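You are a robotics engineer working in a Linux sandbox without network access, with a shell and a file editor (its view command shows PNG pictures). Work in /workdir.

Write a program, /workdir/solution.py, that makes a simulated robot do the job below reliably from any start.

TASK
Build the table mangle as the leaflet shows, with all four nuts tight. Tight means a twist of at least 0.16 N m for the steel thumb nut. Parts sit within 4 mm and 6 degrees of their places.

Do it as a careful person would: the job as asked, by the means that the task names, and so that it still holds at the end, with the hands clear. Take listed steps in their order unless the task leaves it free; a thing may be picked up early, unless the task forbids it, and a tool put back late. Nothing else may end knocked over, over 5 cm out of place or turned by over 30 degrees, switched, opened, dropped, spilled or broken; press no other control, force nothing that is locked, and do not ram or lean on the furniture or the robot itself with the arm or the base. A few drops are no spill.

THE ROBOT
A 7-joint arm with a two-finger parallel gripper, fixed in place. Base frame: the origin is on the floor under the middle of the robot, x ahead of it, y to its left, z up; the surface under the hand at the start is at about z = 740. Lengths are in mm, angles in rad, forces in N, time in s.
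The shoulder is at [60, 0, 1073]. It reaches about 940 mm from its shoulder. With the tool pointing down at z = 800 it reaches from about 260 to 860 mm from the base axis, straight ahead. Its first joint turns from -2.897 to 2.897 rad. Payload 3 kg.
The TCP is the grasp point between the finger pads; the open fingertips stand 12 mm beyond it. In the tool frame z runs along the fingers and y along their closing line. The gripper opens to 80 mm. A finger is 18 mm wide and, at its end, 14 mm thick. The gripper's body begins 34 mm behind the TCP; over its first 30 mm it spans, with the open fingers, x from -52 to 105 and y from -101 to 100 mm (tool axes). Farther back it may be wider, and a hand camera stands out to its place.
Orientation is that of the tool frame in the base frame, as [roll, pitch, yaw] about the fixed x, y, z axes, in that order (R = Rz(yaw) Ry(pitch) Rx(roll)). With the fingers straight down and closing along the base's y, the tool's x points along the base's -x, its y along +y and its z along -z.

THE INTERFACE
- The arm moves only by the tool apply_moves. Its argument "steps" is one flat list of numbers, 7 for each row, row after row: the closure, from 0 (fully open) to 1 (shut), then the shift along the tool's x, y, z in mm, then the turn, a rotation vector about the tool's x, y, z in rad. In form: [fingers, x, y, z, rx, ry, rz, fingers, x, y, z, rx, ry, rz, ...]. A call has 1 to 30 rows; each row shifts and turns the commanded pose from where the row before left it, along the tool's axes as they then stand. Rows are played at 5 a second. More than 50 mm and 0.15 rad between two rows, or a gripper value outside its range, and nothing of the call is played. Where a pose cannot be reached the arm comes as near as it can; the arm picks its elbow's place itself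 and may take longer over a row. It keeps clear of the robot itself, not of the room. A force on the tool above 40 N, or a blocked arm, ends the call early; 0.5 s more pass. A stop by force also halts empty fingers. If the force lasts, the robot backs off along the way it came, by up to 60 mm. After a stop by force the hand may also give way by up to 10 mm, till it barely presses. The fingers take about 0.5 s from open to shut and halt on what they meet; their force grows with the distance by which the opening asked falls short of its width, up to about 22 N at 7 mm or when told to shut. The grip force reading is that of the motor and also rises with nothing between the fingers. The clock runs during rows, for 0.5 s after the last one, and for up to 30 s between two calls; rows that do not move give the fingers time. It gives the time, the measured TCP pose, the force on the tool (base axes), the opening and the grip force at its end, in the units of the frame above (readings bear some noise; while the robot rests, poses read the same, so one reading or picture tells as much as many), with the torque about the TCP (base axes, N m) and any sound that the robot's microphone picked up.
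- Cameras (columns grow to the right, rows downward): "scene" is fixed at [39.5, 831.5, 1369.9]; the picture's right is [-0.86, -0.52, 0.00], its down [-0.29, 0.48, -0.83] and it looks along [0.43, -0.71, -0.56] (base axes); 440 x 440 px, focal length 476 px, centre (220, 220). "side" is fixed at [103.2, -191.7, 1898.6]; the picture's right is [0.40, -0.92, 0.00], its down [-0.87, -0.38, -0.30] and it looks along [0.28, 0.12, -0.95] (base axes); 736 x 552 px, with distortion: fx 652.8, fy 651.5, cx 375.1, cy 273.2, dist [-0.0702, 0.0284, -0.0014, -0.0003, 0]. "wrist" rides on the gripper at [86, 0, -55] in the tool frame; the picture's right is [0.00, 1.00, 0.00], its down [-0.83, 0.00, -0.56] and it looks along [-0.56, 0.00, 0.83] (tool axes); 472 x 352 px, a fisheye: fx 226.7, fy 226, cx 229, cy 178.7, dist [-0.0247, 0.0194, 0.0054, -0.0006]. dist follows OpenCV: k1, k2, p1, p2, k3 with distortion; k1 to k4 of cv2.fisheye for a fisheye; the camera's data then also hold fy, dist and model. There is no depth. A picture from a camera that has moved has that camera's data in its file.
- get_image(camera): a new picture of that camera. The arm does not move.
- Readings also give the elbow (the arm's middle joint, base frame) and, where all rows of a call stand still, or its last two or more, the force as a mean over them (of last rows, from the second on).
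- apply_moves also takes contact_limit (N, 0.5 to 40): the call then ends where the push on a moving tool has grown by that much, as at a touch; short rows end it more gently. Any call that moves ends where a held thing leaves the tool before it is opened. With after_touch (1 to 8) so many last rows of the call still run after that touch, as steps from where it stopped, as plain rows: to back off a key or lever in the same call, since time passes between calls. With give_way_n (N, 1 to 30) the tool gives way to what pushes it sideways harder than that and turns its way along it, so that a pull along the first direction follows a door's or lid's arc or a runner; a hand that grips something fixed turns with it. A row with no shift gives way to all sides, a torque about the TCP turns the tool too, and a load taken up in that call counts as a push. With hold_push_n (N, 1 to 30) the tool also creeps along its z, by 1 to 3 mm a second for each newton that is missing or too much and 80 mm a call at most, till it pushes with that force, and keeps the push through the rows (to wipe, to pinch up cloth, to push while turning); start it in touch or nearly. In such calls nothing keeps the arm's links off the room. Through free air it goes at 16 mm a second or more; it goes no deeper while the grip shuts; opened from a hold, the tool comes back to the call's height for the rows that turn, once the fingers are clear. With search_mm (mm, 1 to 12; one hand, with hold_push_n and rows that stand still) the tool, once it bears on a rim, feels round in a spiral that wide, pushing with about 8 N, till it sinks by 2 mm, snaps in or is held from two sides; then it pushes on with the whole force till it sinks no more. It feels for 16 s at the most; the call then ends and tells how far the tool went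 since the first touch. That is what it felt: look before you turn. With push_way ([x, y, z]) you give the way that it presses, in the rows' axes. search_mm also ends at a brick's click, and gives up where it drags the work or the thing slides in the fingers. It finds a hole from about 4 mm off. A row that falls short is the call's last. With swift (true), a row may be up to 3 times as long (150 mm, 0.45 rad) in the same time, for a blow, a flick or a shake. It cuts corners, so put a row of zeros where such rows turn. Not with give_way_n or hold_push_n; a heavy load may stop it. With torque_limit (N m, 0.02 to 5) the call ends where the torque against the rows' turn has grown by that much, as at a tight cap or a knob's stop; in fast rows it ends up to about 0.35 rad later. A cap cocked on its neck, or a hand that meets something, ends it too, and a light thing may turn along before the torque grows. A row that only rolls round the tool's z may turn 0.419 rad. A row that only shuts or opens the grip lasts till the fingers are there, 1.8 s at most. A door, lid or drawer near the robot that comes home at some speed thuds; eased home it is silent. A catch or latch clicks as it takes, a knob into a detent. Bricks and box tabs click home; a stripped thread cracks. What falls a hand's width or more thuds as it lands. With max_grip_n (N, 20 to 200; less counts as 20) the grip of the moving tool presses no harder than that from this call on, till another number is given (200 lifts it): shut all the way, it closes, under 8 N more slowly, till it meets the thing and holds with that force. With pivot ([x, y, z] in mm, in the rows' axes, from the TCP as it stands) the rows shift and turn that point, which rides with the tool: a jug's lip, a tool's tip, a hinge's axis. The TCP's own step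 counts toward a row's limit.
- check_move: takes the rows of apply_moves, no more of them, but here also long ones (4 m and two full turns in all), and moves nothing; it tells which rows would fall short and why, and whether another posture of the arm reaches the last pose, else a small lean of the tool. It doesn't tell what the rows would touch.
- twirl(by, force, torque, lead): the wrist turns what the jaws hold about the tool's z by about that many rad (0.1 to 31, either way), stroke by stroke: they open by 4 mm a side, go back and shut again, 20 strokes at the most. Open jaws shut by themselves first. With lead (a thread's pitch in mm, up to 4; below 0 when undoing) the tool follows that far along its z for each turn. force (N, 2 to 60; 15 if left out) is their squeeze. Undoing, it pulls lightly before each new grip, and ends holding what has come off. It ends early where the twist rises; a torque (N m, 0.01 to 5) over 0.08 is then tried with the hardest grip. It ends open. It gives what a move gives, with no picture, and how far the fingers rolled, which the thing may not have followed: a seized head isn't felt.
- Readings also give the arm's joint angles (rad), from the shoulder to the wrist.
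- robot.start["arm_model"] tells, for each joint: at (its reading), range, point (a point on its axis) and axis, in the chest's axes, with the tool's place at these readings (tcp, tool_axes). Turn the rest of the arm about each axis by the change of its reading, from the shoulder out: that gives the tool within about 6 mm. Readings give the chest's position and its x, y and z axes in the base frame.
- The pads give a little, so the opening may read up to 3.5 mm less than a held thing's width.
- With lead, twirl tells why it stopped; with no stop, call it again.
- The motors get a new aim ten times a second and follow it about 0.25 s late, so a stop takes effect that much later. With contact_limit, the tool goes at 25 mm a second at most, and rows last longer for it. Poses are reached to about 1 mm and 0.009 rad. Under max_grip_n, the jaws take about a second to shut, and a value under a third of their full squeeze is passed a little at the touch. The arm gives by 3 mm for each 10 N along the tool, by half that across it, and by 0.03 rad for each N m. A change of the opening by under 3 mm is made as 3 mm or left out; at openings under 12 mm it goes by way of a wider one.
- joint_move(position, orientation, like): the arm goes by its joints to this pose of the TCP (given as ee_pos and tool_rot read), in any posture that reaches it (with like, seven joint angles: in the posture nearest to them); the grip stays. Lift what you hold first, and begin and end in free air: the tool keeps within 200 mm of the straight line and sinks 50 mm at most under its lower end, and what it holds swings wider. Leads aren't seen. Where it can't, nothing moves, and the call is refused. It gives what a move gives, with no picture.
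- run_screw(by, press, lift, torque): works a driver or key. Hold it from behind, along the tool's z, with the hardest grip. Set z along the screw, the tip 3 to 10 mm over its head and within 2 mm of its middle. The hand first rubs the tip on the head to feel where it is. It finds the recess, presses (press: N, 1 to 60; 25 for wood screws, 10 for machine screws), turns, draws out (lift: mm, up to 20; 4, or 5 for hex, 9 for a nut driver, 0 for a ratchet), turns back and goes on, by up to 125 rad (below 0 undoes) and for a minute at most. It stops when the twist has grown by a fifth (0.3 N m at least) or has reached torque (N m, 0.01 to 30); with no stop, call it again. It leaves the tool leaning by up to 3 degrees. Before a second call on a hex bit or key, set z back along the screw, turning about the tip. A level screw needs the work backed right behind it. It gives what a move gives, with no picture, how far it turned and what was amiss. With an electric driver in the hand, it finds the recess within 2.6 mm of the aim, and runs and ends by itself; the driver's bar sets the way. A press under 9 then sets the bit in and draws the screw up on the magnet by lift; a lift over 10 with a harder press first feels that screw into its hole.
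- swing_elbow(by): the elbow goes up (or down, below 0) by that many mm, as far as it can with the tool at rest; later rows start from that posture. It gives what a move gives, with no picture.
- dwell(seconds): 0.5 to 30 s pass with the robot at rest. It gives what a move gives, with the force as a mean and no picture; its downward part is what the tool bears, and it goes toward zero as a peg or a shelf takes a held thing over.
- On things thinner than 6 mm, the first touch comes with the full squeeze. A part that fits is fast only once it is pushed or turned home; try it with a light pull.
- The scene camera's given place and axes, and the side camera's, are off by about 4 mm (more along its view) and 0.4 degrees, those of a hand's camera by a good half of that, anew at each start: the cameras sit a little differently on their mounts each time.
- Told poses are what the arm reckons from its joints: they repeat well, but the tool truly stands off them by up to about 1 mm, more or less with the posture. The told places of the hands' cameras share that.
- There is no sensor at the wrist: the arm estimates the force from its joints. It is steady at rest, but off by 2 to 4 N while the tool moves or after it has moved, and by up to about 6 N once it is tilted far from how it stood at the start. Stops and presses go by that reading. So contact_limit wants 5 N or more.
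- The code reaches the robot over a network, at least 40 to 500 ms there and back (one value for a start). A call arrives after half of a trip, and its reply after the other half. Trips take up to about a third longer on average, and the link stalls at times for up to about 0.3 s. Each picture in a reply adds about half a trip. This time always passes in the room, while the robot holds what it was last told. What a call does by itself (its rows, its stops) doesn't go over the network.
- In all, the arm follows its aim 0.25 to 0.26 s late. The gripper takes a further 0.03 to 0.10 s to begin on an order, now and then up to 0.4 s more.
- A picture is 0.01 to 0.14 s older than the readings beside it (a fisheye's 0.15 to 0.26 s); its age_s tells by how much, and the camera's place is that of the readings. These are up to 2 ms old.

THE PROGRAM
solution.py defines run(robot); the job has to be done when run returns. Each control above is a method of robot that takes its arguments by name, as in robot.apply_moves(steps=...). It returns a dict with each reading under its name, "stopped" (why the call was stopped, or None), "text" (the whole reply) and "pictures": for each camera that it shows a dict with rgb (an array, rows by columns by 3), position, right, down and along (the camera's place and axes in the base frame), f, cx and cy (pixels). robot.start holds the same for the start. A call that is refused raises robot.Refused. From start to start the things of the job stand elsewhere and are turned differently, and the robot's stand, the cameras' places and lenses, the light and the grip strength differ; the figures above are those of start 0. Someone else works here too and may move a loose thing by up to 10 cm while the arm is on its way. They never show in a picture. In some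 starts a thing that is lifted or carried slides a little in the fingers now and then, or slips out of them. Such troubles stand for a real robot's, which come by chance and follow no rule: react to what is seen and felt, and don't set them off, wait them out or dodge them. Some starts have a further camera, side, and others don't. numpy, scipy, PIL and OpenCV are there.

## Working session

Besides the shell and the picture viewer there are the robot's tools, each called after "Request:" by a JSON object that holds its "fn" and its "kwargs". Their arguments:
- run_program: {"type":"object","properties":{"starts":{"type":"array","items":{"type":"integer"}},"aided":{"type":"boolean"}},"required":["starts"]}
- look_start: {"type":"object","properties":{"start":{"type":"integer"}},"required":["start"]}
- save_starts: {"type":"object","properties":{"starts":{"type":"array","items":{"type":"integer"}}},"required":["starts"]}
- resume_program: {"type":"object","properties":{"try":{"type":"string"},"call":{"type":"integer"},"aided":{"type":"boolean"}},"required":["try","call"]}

Start 0 reads:
clock: 0.0
ee_pos: [399.7, 274.9, 1105.7]
tool_rot: [3.141, 0.0, 3.142]
wrist_force: [0.0, 0.0, 0.0]
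wrist_torque: [0.0, 0.0, 0.0]
gripper_width: 80.0
grasp_force: 0.1
joint angles: [0.639, -0.361, 0.037, 2.361, 0.014, 1.141, 0.667]
elbow: [29.9, -17.9, 1398.0]
chest position: [0.1, -0.0, 1072.9]
chest axes: [[1.0, 0.0004, 0.0], [-0.0004, 1.0, 0.0], [0.0, 0.0, 1.0]]
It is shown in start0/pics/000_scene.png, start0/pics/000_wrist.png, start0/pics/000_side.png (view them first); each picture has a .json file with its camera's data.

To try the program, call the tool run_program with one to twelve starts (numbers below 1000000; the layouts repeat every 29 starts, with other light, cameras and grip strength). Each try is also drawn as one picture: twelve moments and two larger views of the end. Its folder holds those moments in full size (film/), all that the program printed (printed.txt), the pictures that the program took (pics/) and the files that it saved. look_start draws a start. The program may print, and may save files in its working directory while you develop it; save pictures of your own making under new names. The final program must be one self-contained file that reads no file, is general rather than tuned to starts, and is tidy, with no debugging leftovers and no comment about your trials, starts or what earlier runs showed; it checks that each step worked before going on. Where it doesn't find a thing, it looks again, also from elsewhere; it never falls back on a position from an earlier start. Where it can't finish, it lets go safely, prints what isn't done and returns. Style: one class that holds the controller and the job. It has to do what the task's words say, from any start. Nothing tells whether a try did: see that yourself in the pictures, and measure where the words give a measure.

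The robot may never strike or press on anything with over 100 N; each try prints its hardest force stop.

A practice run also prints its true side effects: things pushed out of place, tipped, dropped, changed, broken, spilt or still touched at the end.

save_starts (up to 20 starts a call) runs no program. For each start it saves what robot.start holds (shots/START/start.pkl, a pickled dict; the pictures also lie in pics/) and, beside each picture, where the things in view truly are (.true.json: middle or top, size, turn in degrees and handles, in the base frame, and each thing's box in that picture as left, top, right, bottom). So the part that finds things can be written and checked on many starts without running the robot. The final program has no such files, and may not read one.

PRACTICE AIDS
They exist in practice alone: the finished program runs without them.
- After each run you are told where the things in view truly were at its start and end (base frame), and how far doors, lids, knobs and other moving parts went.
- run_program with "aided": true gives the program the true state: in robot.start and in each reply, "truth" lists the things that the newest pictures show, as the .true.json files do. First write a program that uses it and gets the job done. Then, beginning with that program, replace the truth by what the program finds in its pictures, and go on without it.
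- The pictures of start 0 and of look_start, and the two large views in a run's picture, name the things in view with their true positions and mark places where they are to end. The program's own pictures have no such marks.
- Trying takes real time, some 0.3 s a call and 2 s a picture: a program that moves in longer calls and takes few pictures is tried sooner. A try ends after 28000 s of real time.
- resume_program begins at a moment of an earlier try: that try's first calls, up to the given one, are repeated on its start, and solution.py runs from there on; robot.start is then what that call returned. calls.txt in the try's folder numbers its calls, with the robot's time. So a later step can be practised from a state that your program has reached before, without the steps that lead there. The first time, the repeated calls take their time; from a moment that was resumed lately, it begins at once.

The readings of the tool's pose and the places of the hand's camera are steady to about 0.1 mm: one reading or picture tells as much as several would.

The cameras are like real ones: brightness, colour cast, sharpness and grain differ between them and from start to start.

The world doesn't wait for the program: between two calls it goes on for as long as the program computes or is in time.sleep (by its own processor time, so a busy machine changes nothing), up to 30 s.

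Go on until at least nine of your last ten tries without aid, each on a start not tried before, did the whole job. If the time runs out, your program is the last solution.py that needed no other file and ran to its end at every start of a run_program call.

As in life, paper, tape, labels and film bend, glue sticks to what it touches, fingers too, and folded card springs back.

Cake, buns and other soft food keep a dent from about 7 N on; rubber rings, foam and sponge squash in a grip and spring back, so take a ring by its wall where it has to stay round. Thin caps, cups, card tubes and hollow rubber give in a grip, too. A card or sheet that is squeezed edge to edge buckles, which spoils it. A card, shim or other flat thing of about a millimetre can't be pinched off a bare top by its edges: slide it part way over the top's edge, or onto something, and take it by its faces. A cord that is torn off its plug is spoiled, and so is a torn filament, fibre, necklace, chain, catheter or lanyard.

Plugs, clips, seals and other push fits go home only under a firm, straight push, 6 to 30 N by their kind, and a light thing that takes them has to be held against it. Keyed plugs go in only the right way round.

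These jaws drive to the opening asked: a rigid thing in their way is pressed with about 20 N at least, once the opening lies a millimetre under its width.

```bash
cd /workdir; ls -laR . | head -50; for f in start0/pics/*.json; do echo $f; cat $f; echo; done; nproc; free -g; python3 -c "import cv2, scipy, numpy; print(cv2.__version__, scipy.__version__, numpy.__version__)"; pip list 2>/dev/null
```

```text
.:
total 16
drwxr-xr-x  4 agent agent 4096 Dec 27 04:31 .
drwxr-xr-x 22 root  root  4096 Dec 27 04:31 ..
drwxr-xr-x  2 agent agent 4096 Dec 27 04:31 pics
drwxr-xr-x  3 agent agent 4096 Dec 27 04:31 start0

./pics:
total 8
drwxr-xr-x 2 agent agent 4096 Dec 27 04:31 .
drwxr-xr-x 4 agent agent 4096 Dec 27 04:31 ..

./start0:
total 12
drwxr-xr-x 3 agent agent 4096 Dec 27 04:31 .
drwxr-xr-x 4 agent agent 4096 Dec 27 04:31 ..
drwxr-xr-x 2 agent agent 4096 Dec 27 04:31 pics

./start0/pics:
total 1084
drwxr-xr-x 2 agent agent   4096 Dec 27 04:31 .
drwxr-xr-x 3 agent agent   4096 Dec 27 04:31 ..
-rw-r--r-- 1 agent agent    192 Jan  1  1970 000_scene.json
-rw-r--r-- 1 agent agent 304781 Jan  1  1970 000_scene.png
-rw-r--r-- 1 agent agent    275 Jan  1  1970 000_side.json
-rw-r--r-- 1 agent agent 519868 Jan  1  1970 000_side.png
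-rw-r--r-- 1 agent agent    271 Jan  1  1970 000_wrist.json
-rw-r--r-- 1 agent agent 260891 Jan  1  1970 000_wrist.png
start0/pics/000_scene.json
{"position": [39.5, 831.5, 1369.9], "right": [-0.857, -0.5154, 0.0], "down": [-0.2887, 0.48, -0.8284], "along": [0.427, -0.7099, -0.5601], "f": 476.5, "cx": 220.0, "cy": 220.0, "age_s": 0.085}
start0/pics/000_side.json
{"position": [103.2, -191.7, 1898.6], "right": [0.4023, -0.9155, 0.0], "down": [-0.872, -0.3832, -0.3047], "along": [0.279, 0.1226, -0.9524], "f": 652.8, "cx": 375.1, "cy": 273.2, "fy": 651.5, "dist": [-0.0702, 0.0284, -0.0014, -0.0003, 0], "model": "radial", "age_s": 0.093}
start0/pics/000_wrist.json
{"position": [314.3, 275.8, 1160.9], "right": [-0.0023, 1.0, -0.0009], "down": [0.8273, 0.0025, 0.5618], "along": [0.5618, 0.0006, -0.8273], "f": 226.7, "cx": 229.0, "cy": 178.7, "fy": 226.0, "dist": [-0.0247, 0.0194, 0.0054, -0.0006], "model": "fisheye", "age_s": 0.187}
2
               total        used        free      shared  buff/cache   available
Mem:               3           0           3           0           0           3
Swap:              0           0           0
4.12.0 1.16.1 2.3.5
```

View /workdir/start0/pics/000_scene.png

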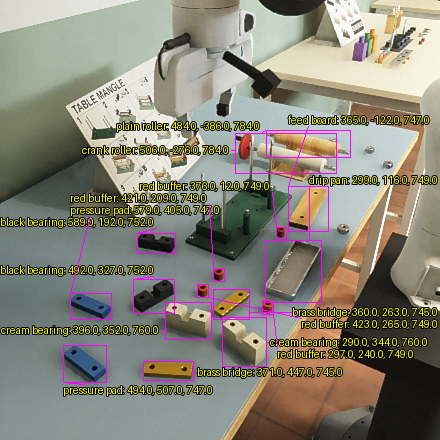

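View /workdir/start0/pics/000_wrist.png

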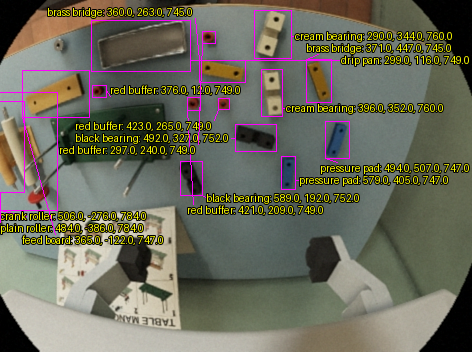

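View /workdir/start0/pics/000_side.png

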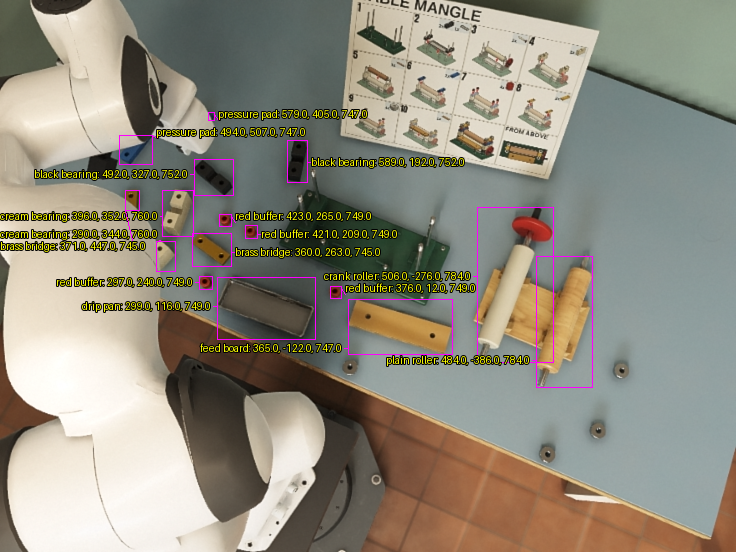

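Request:
{"fn": "save_starts", "kwargs": {"starts": [0,1,2,3,4,5,6,7,8,9,10,11,12,13,14]}}

```text
shots/0: start.pkl, pics/000_scene.true.json, pics/000_wrist.true.json, pics/000_side.true.json
shots/1: start.pkl, pics/000_scene.true.json, pics/000_wrist.true.json, pics/000_side.true.json
shots/2: start.pkl, pics/000_scene.true.json, pics/000_wrist.true.json, pics/000_side.true.json
shots/3: start.pkl, pics/000_scene.true.json, pics/000_wrist.true.json, pics/000_side.true.json
shots/4: start.pkl, pics/000_scene.true.json, pics/000_wrist.true.json, pics/000_side.true.json
shots/5: start.pkl, pics/000_scene.true.json, pics/000_wrist.true.json, pics/000_side.true.json
shots/6: start.pkl, pics/000_scene.true.json, pics/000_wrist.true.json, pics/000_side.true.json
shots/7: start.pkl, pics/000_scene.true.json, pics/000_wrist.true.json, pics/000_side.true.json
shots/8: start.pkl, pics/000_scene.true.json, pics/000_wrist.true.json, pics/000_side.true.json
shots/9: start.pkl, pics/000_scene.true.json, pics/000_wrist.true.json, pics/000_side.true.json
shots/10: start.pkl, pics/000_scene.true.json, pics/000_wrist.true.json, pics/000_side.true.json
shots/11: start.pkl, pics/000_scene.true.json, pics/000_wrist.true.json, pics/000_side.true.json
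shots/12: start.pkl, pics/000_scene.true.json, pics/000_wrist.true.json, pics/000_side.true.json
shots/13: start.pkl, pics/000_scene.true.json, pics/000_wrist.true.json, pics/000_side.true.json
shots/14: start.pkl, pics/000_scene.true.json, pics/000_wrist.true.json, pics/000_side.true.json
```

```bash
cd /workdir; ls -R shots/0; for f in shots/0/pics/*.true.json; do echo $f; cat $f; echo; done; python3 -c "
import pickle
d=pickle.load(open('shots/0/start.pkl','rb'))
for k,v in d.items():
    if k=='pictures':
        for c,p in v.items():
            print(c,{kk:(vv.shape if hasattr(vv,'shape') else vv) for kk,vv in p.items()})
    else: print(k,v)
"
```

```text
shots/0:
pics
start.pkl

shots/0/pics:
000_scene.json
000_scene.png
000_scene.true.json
000_side.json
000_side.png
000_side.true.json
000_wrist.json
000_wrist.png
000_wrist.true.json
shots/0/pics/000_scene.true.json
{"time_s": 0.0, "things": [{"name": "black bearing", "centre": [589.0, 192.0, 752.0], "size": [24.0, 76.0, 24.0], "yaw": -75.0, "tilt": 0, "foot_top_z": [740.0, 764.0], "box": [137, 233, 175, 253]}, {"name": "black bearing", "centre": [492.0, 327.0, 752.0], "size": [24.0, 76.0, 24.0], "yaw": -17.0, "tilt": 0, "foot_top_z": [740.0, 764.0], "box": [133, 279, 174, 313]}, {"name": "cream bearing", "centre": [396.0, 352.0, 760.0], "size": [24.0, 76.0, 40.0], "yaw": 100.0, "tilt": 0, "foot_top_z": [740.0, 780.0], "box": [165, 302, 211, 339]}, {"name": "cream bearing", "centre": [290.0, 344.0, 760.0], "size": [24.0, 76.0, 40.0], "yaw": 75.0, "tilt": 0, "foot_top_z": [740.0, 780.0], "box": [222, 317, 266, 366]}, {"name": "pressure pad", "centre": [494.0, 507.0, 747.0], "size": [24.0, 76.0, 14.0], "yaw": -97.0, "tilt": 0, "foot_top_z": [740.0, 754.0], "box": [63, 345, 106, 382]}, {"name": "pressure pad", "centre":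 [579.0, 405.0, 747.0], "size": [24.0, 76.0, 14.0], "yaw": -86.0, "tilt": 0, "foot_top_z": [740.0, 754.0], "box": [70, 293, 111, 319]}, {"name": "brass bridge", "centre": [371.0, 447.0, 745.0], "size": [24.0, 76.0, 10.0], "yaw": 117.0, "tilt": 0, "foot_top_z": [740.0, 750.0], "box": [143, 361, 193, 380]}, {"name": "brass bridge", "centre": [360.0, 263.0, 745.0], "size": [24.0, 76.0, 10.0], "yaw": -12.0, "tilt": 0, "foot_top_z": [740.0, 750.0], "box": [213, 289, 249, 319]}, {"name": "red buffer", "centre": [421.0, 209.0, 749.0], "size": [20.0, 20.0, 18.0], "yaw": 2.0, "tilt": 0, "foot_top_z": [740.0, 758.0], "box": [213, 268, 224, 281]}, {"name": "red buffer", "centre": [423.0, 265.0, 749.0], "size": [20.0, 20.0, 18.0], "yaw": -19.0, "tilt": 0, "foot_top_z": [740.0, 758.0], "box": [197, 284, 208, 297]}, {"name": "red buffer", "centre": [376.0, 12.0, 749.0], "size": [20.0, 20.0, 18.0], "yaw": 0.0, "tilt": 0, "foot_top_z": [740.0, 758.0], "box": [276, 227, 286, 238]}, {"name": "red buffer", "centre": [297.0, 240.0, 749.0], "size": [20.0, 20.0, 18.0], "yaw": -108.0, "tilt": 0, "foot_top_z": [740.0, 758.0], "box": [262, 300, 273, 314]}, {"name": "crank roller", "centre": [506.0, -276.0, 784.0], "size": [76.0, 76.0, 300.0], "yaw": -90.0, "tilt": 90, "foot_top_z": [739.0, 828.0], "box": [235, 133, 336, 173]}, {"name": "plain roller", "centre": [484.0, -386.0, 784.0], "size": [40.0, 40.0, 256.0], "yaw": -90.0, "tilt": 90, "foot_top_z": [760.0, 807.0], "box": [266, 130, 350, 157]}, {"name": "drip pan", "centre": [299.0, 116.0, 749.0], "size": [170.0, 60.0, 18.0], "yaw": -86.0, "tilt": 0, "foot_top_z": [740.0, 758.0], "box": [265, 240, 321, 302]}, {"name": "feed board", "centre": [365.0, -122.0, 747.0], "size": [180.0, 48.0, 14.0], "yaw": -84.0, "tilt": 0, "foot_top_z": [740.0, 754.0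], "box": [288, 186, 328, 231]}]}
shots/0/pics/000_side.true.json
{"time_s": 0.0, "things": [{"name": "black bearing", "centre": [589.0, 192.0, 752.0], "size": [24.0, 76.0, 24.0], "yaw": -75.0, "tilt": 0, "foot_top_z": [740.0, 764.0], "box": [287, 140, 307, 182]}, {"name": "black bearing", "centre": [492.0, 327.0, 752.0], "size": [24.0, 76.0, 24.0], "yaw": -17.0, "tilt": 0, "foot_top_z": [740.0, 764.0], "box": [194, 159, 233, 195]}, {"name": "cream bearing", "centre": [396.0, 352.0, 760.0], "size": [24.0, 76.0, 40.0], "yaw": 100.0, "tilt": 0, "foot_top_z": [740.0, 780.0], "box": [162, 190, 193, 236]}, {"name": "cream bearing", "centre": [290.0, 344.0, 760.0], "size": [24.0, 76.0, 40.0], "yaw": 75.0, "tilt": 0, "foot_top_z": [740.0, 780.0], "box": [156, 241, 175, 271]}, {"name": "pressure pad", "centre": [494.0, 507.0, 747.0], "size": [24.0, 76.0, 14.0], "yaw": -97.0, "tilt": 0, "foot_top_z": [740.0, 754.0], "box": [119, 135, 152, 164]}, {"name": "pressure pad", "centre": [579.0, 405.0, 747.0], "size": [24.0, 76.0, 14.0], "yaw": -86.0, "tilt": 0, "foot_top_z": [740.0, 754.0], "box": [208, 112, 214, 120]}, {"name": "brass bridge", "centre": [371.0, 447.0, 745.0], "size": [24.0, 76.0, 10.0], "yaw": 117.0, "tilt": 0, "foot_top_z": [740.0, 750.0], "box": [125, 190, 139, 210]}, {"name": "brass bridge", "centre": [360.0, 263.0, 745.0], "size": [24.0, 76.0, 10.0], "yaw": -12.0, "tilt": 0, "foot_top_z": [740.0, 750.0], "box": [192, 233, 231, 266]}, {"name": "red buffer", "centre": [421.0, 209.0, 749.0], "size": [20.0, 20.0, 18.0], "yaw": 2.0, "tilt": 0, "foot_top_z": [740.0, 758.0], "box": [245, 225, 257, 238]}, {"name": "red buffer", "centre": [423.0, 265.0, 749.0], "size": [20.0, 20.0, 18.0], "yaw": -19.0, "tilt": 0, "foot_top_z": [740.0, 758.0], "box": [219, 214, 231, 226]}, {"name":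 "red buffer", "centre": [376.0, 12.0, 749.0], "size": [20.0, 20.0, 18.0], "yaw": 0.0, "tilt": 0, "foot_top_z": [740.0, 758.0], "box": [330, 286, 341, 298]}, {"name": "red buffer", "centre": [297.0, 240.0, 749.0], "size": [20.0, 20.0, 18.0], "yaw": -108.0, "tilt": 0, "foot_top_z": [740.0, 758.0], "box": [199, 276, 212, 289]}, {"name": "crank roller", "centre": [506.0, -276.0, 784.0], "size": [76.0, 76.0, 300.0], "yaw": -90.0, "tilt": 90, "foot_top_z": [739.0, 828.0], "box": [477, 207, 553, 362]}, {"name": "plain roller", "centre": [484.0, -386.0, 784.0], "size": [40.0, 40.0, 256.0], "yaw": -90.0, "tilt": 90, "foot_top_z": [760.0, 807.0], "box": [536, 256, 592, 387]}, {"name": "drip pan", "centre": [299.0, 116.0, 749.0], "size": [170.0, 60.0, 18.0], "yaw": -86.0, "tilt": 0, "foot_top_z": [740.0, 758.0], "box": [217, 277, 315, 339]}, {"name": "feed board", "centre": [365.0, -122.0, 747.0], "size": [180.0, 48.0, 14.0], "yaw": -84.0, "tilt": 0, "foot_top_z": [740.0, 754.0], "box": [348, 299, 452, 354]}]}
shots/0/pics/000_wrist.true.json
{"time_s": 0.0, "things": [{"name": "black bearing", "centre": [589.0, 192.0, 752.0], "size": [24.0, 76.0, 24.0], "yaw": -75.0, "tilt": 0, "foot_top_z": [740.0, 764.0], "box": [180, 161, 202, 195]}, {"name": "black bearing", "centre": [492.0, 327.0, 752.0], "size": [24.0, 76.0, 24.0], "yaw": -17.0, "tilt": 0, "foot_top_z": [740.0, 764.0], "box": [235, 124, 276, 151]}, {"name": "cream bearing", "centre": [396.0, 352.0, 760.0], "size": [24.0, 76.0, 40.0], "yaw": 100.0, "tilt": 0, "foot_top_z": [740.0, 780.0], "box": [261, 69, 282, 116]}, {"name": "cream bearing", "centre": [290.0, 344.0, 760.0], "size": [24.0, 76.0, 40.0], "yaw": 75.0, "tilt": 0, "foot_top_z": [740.0, 780.0], "box": [254, 10, 291, 58]}, {"name": "pressure pad", "centre": [494.0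, 507.0, 747.0], "size": [24.0, 76.0, 14.0], "yaw": -97.0, "tilt": 0, "foot_top_z": [740.0, 754.0], "box": [325, 121, 349, 158]}, {"name": "pressure pad", "centre": [579.0, 405.0, 747.0], "size": [24.0, 76.0, 14.0], "yaw": -86.0, "tilt": 0, "foot_top_z": [740.0, 754.0], "box": [281, 156, 295, 189]}, {"name": "brass bridge", "centre": [371.0, 447.0, 745.0], "size": [24.0, 76.0, 10.0], "yaw": 117.0, "tilt": 0, "foot_top_z": [740.0, 750.0], "box": [306, 59, 331, 102]}, {"name": "brass bridge", "centre": [360.0, 263.0, 745.0], "size": [24.0, 76.0, 10.0], "yaw": -12.0, "tilt": 0, "foot_top_z": [740.0, 750.0], "box": [199, 60, 245, 82]}, {"name": "red buffer", "centre": [421.0, 209.0, 749.0], "size": [20.0, 20.0, 18.0], "yaw": 2.0, "tilt": 0, "foot_top_z": [740.0, 758.0], "box": [187, 97, 200, 110]}, {"name": "red buffer", "centre": [423.0, 265.0, 749.0], "size": [20.0, 20.0, 18.0], "yaw": -19.0, "tilt": 0, "foot_top_z": [740.0, 758.0], "box": [218, 98, 229, 109]}, {"name": "red buffer", "centre": [376.0, 12.0, 749.0], "size": [20.0, 20.0, 18.0], "yaw": 0.0, "tilt": 0, "foot_top_z": [740.0, 758.0], "box": [92, 85, 106, 97]}, {"name": "red buffer", "centre": [297.0, 240.0, 749.0], "size": [20.0, 20.0, 18.0], "yaw": -108.0, "tilt": 0, "foot_top_z": [740.0, 758.0], "box": [202, 31, 215, 43]}, {"name": "crank roller", "centre": [506.0, -276.0, 784.0], "size": [76.0, 76.0, 300.0], "yaw": -90.0, "tilt": 90, "foot_top_z": [739.0, 828.0], "box": [-4, 92, 57, 210]}, {"name": "plain roller", "centre": [484.0, -386.0, 784.0], "size": [40.0, 40.0, 256.0], "yaw": -90.0, "tilt": 90, "foot_top_z": [760.0, 807.0], "box": [-23, 101, 24, 192]}, {"name": "drip pan", "centre": [299.0, 116.0, 749.0], "size": [170.0, 60.0, 18.0], "yaw": -86.0, "tilt": 0, "foot_top_z": [740.0, 758.0], "box": [91, 20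, 190, 71]}, {"name": "feed board", "centre": [365.0, -122.0, 747.0], "size": [180.0, 48.0, 14.0], "yaw": -84.0, "tilt": 0, "foot_top_z": [740.0, 754.0], "box": [22, 70, 89, 117]}]}
stopped None
text clock: 0.0
ee_pos: [399.7, 274.9, 1105.7]
tool_rot: [3.141, 0.0, 3.142]
wrist_force: [0.0, 0.0, 0.0]
wrist_torque: [0.0, 0.0, 0.0]
gripper_width: 80.0
grasp_force: 0.1
joint angles: [0.639, -0.361, 0.037, 2.361, 0.014, 1.141, 0.667]
elbow: [29.9, -17.9, 1398.0]
chest position: [0.1, -0.0, 1072.9]
chest axes: [[1.0, 0.0004, 0.0], [-0.0004, 1.0, 0.0], [0.0, 0.0, 1.0]]
clock 0.0
ee_pos [399.7, 274.9, 1105.7]
tool_rot [3.141, 0.0, 3.142]
wrist_force [0.0, 0.0, 0.0]
wrist_torque [0.0, 0.0, 0.0]
gripper_width 80.0
grasp_force 0.1
joint angles [0.639, -0.361, 0.037, 2.361, 0.014, 1.141, 0.667]
elbow [29.9, -17.9, 1398.0]
chest position [0.1, -0.0, 1072.9]
chest axes [[1.0, 0.0004, 0.0], [-0.0004, 1.0, 0.0], [0.0, 0.0, 1.0]]
scene {'position': (3,), 'right': (3,), 'down': (3,), 'along': (3,), 'f': 476.5, 'cx': 220.0, 'cy': 220.0, 'age_s': 0.085, 'rgb': (440, 440, 3)}
wrist {'position': (3,), 'right': (3,), 'down': (3,), 'along': (3,), 'f': 226.7, 'cx': 229.0, 'cy': 178.7, 'fy': 226.0, 'dist': (4,), 'model': 'fisheye', 'age_s': 0.187, 'rgb': (352, 472, 3)}
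side {'position': (3,), 'right': (3,), 'down': (3,), 'along': (3,), 'f': 652.8, 'cx': 375.1, 'cy': 273.2, 'fy': 651.5, 'dist': (5,), 'model': 'radial', 'age_s': 0.093, 'rgb': (552, 736, 3)}
arm_model {'at': [0.63879, -0.36128, 0.03735, 2.36161, 0.01466, 1.14127, 0.66759], 'range': [[-2.86234, 2.86234], [-1.72788, 1.72788], [-2.86234, 2.86234], [0.10472, 3.03687], [-2.86234, 2.86234], [-0.57596, 3.12414], [-3.64774, 2.07694]], 'point': [[60.0, 0.0, 0.0], [60.0, 0.0, 0.0], [-29.7, -66.6, 295.6], [30.4, -18.1, 324.7], [330.7, 220.3, 239.7], [330.7, 220.3, 239.7], [399.8, 274.8, 132.7]], 'axis': [[0.0, 0.0, 1.0], [-0.5963, 0.8028, 0.0], [-0.2837, -0.2107, 0.9355], [-0.624, 0.7813, -0.0132], [0.7138, 0.563, -0.4167], [-0.6192, 0.7852, 0.0001], [-0.0003, -0.0001, -1.0]], 'slides': [False, False, False, False, False, False, False], 'tcp': [399.8, 274.7, 32.7], 'tool_axes': [[-1.0, -0.0002, 0.0003], [-0.0002, 1.0, -0.0001], [-0.0003, -0.0001, -1.0]]}
```

Request:
{"fn": "save_starts", "kwargs": {"starts": [15,16,17,18,19,20,21,22,23,24,25,26,27,28]}}

```text
shots/15: start.pkl, pics/000_scene.true.json, pics/000_wrist.true.json, pics/000_side.true.json
shots/16: start.pkl, pics/000_scene.true.json, pics/000_wrist.true.json, pics/000_side.true.json
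shots/17: start.pkl, pics/000_scene.true.json, pics/000_wrist.true.json, pics/000_side.true.json
shots/18: start.pkl, pics/000_scene.true.json, pics/000_wrist.true.json, pics/000_side.true.json
shots/19: start.pkl, pics/000_scene.true.json, pics/000_wrist.true.json, pics/000_side.true.json
shots/20: start.pkl, pics/000_scene.true.json, pics/000_wrist.true.json, pics/000_side.true.json
shots/21: start.pkl, pics/000_scene.true.json, pics/000_wrist.true.json, pics/000_side.true.json
shots/22: start.pkl, pics/000_scene.true.json, pics/000_wrist.true.json, pics/000_side.true.json
shots/23: start.pkl, pics/000_scene.true.json, pics/000_wrist.true.json, pics/000_side.true.json
shots/24: start.pkl, pics/000_scene.true.json, pics/000_wrist.true.json, pics/000_side.true.json
shots/25: start.pkl, pics/000_scene.true.json, pics/000_wrist.true.json, pics/000_side.true.json
shots/26: start.pkl, pics/000_scene.true.json, pics/000_wrist.true.json, pics/000_side.true.json
shots/27: start.pkl, pics/000_scene.true.json, pics/000_wrist.true.json, pics/000_side.true.json
shots/28: start.pkl, pics/000_scene.true.json, pics/000_wrist.true.json, pics/000_side.true.json
```

```bash
cd /workdir; mkdir -p dev view; cat > dev/mont.py <<'E'
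import sys, cv2, numpy as np
def mont(files, cols, out, scale=1.0, labels=None):
    ims=[cv2.imread(f) if isinstance(f,str) else f for f in files]
    ims=[cv2.resize(i,None,fx=scale,fy=scale,interpolation=cv2.INTER_CUBIC if scale>1 else cv2.INTER_AREA) for i in ims]
    h=max(i.shape[0] for i in ims); w=max(i.shape[1] for i in ims)
    rows=(len(ims)+cols-1)//cols
    M=np.zeros((rows*h,cols*w,3),np.uint8)
    for k,i in enumerate(ims):
        r,c=divmod(k,cols); M[r*h:r*h+i.shape[0],c*w:c*w+i.shape[1]]=i
        t=labels[k] if labels else str(k)
        cv2.putText(M,t,(c*w+4,r*h+16),0,0.55,(0,255,255),2)
    cv2.imwrite(out,M)
if __name__=='__main__':
    mont(sys.argv[4:],int(sys.argv[2]),sys.argv[1],float(sys.argv[3]))
E
python3 dev/mont.py view/m.png 4 1 $(for i in 0 1 2 3 4 5 6 7 8 9 10 11; do echo shots/$i/pics/000_scene.png; done)
python3 dev/mont.py view/m2.png 4 1 $(for i in 0 1 2 3 4 5 6 7 8 9 10 11; do echo shots/$i/pics/000_wrist.png; done)
python3 dev/mont.py view/m3.png 3 0.8 $(for i in 0 1 2 3 4 5 6 7 8; do echo shots/$i/pics/000_side.png; done)
```

```text
(no output)
```

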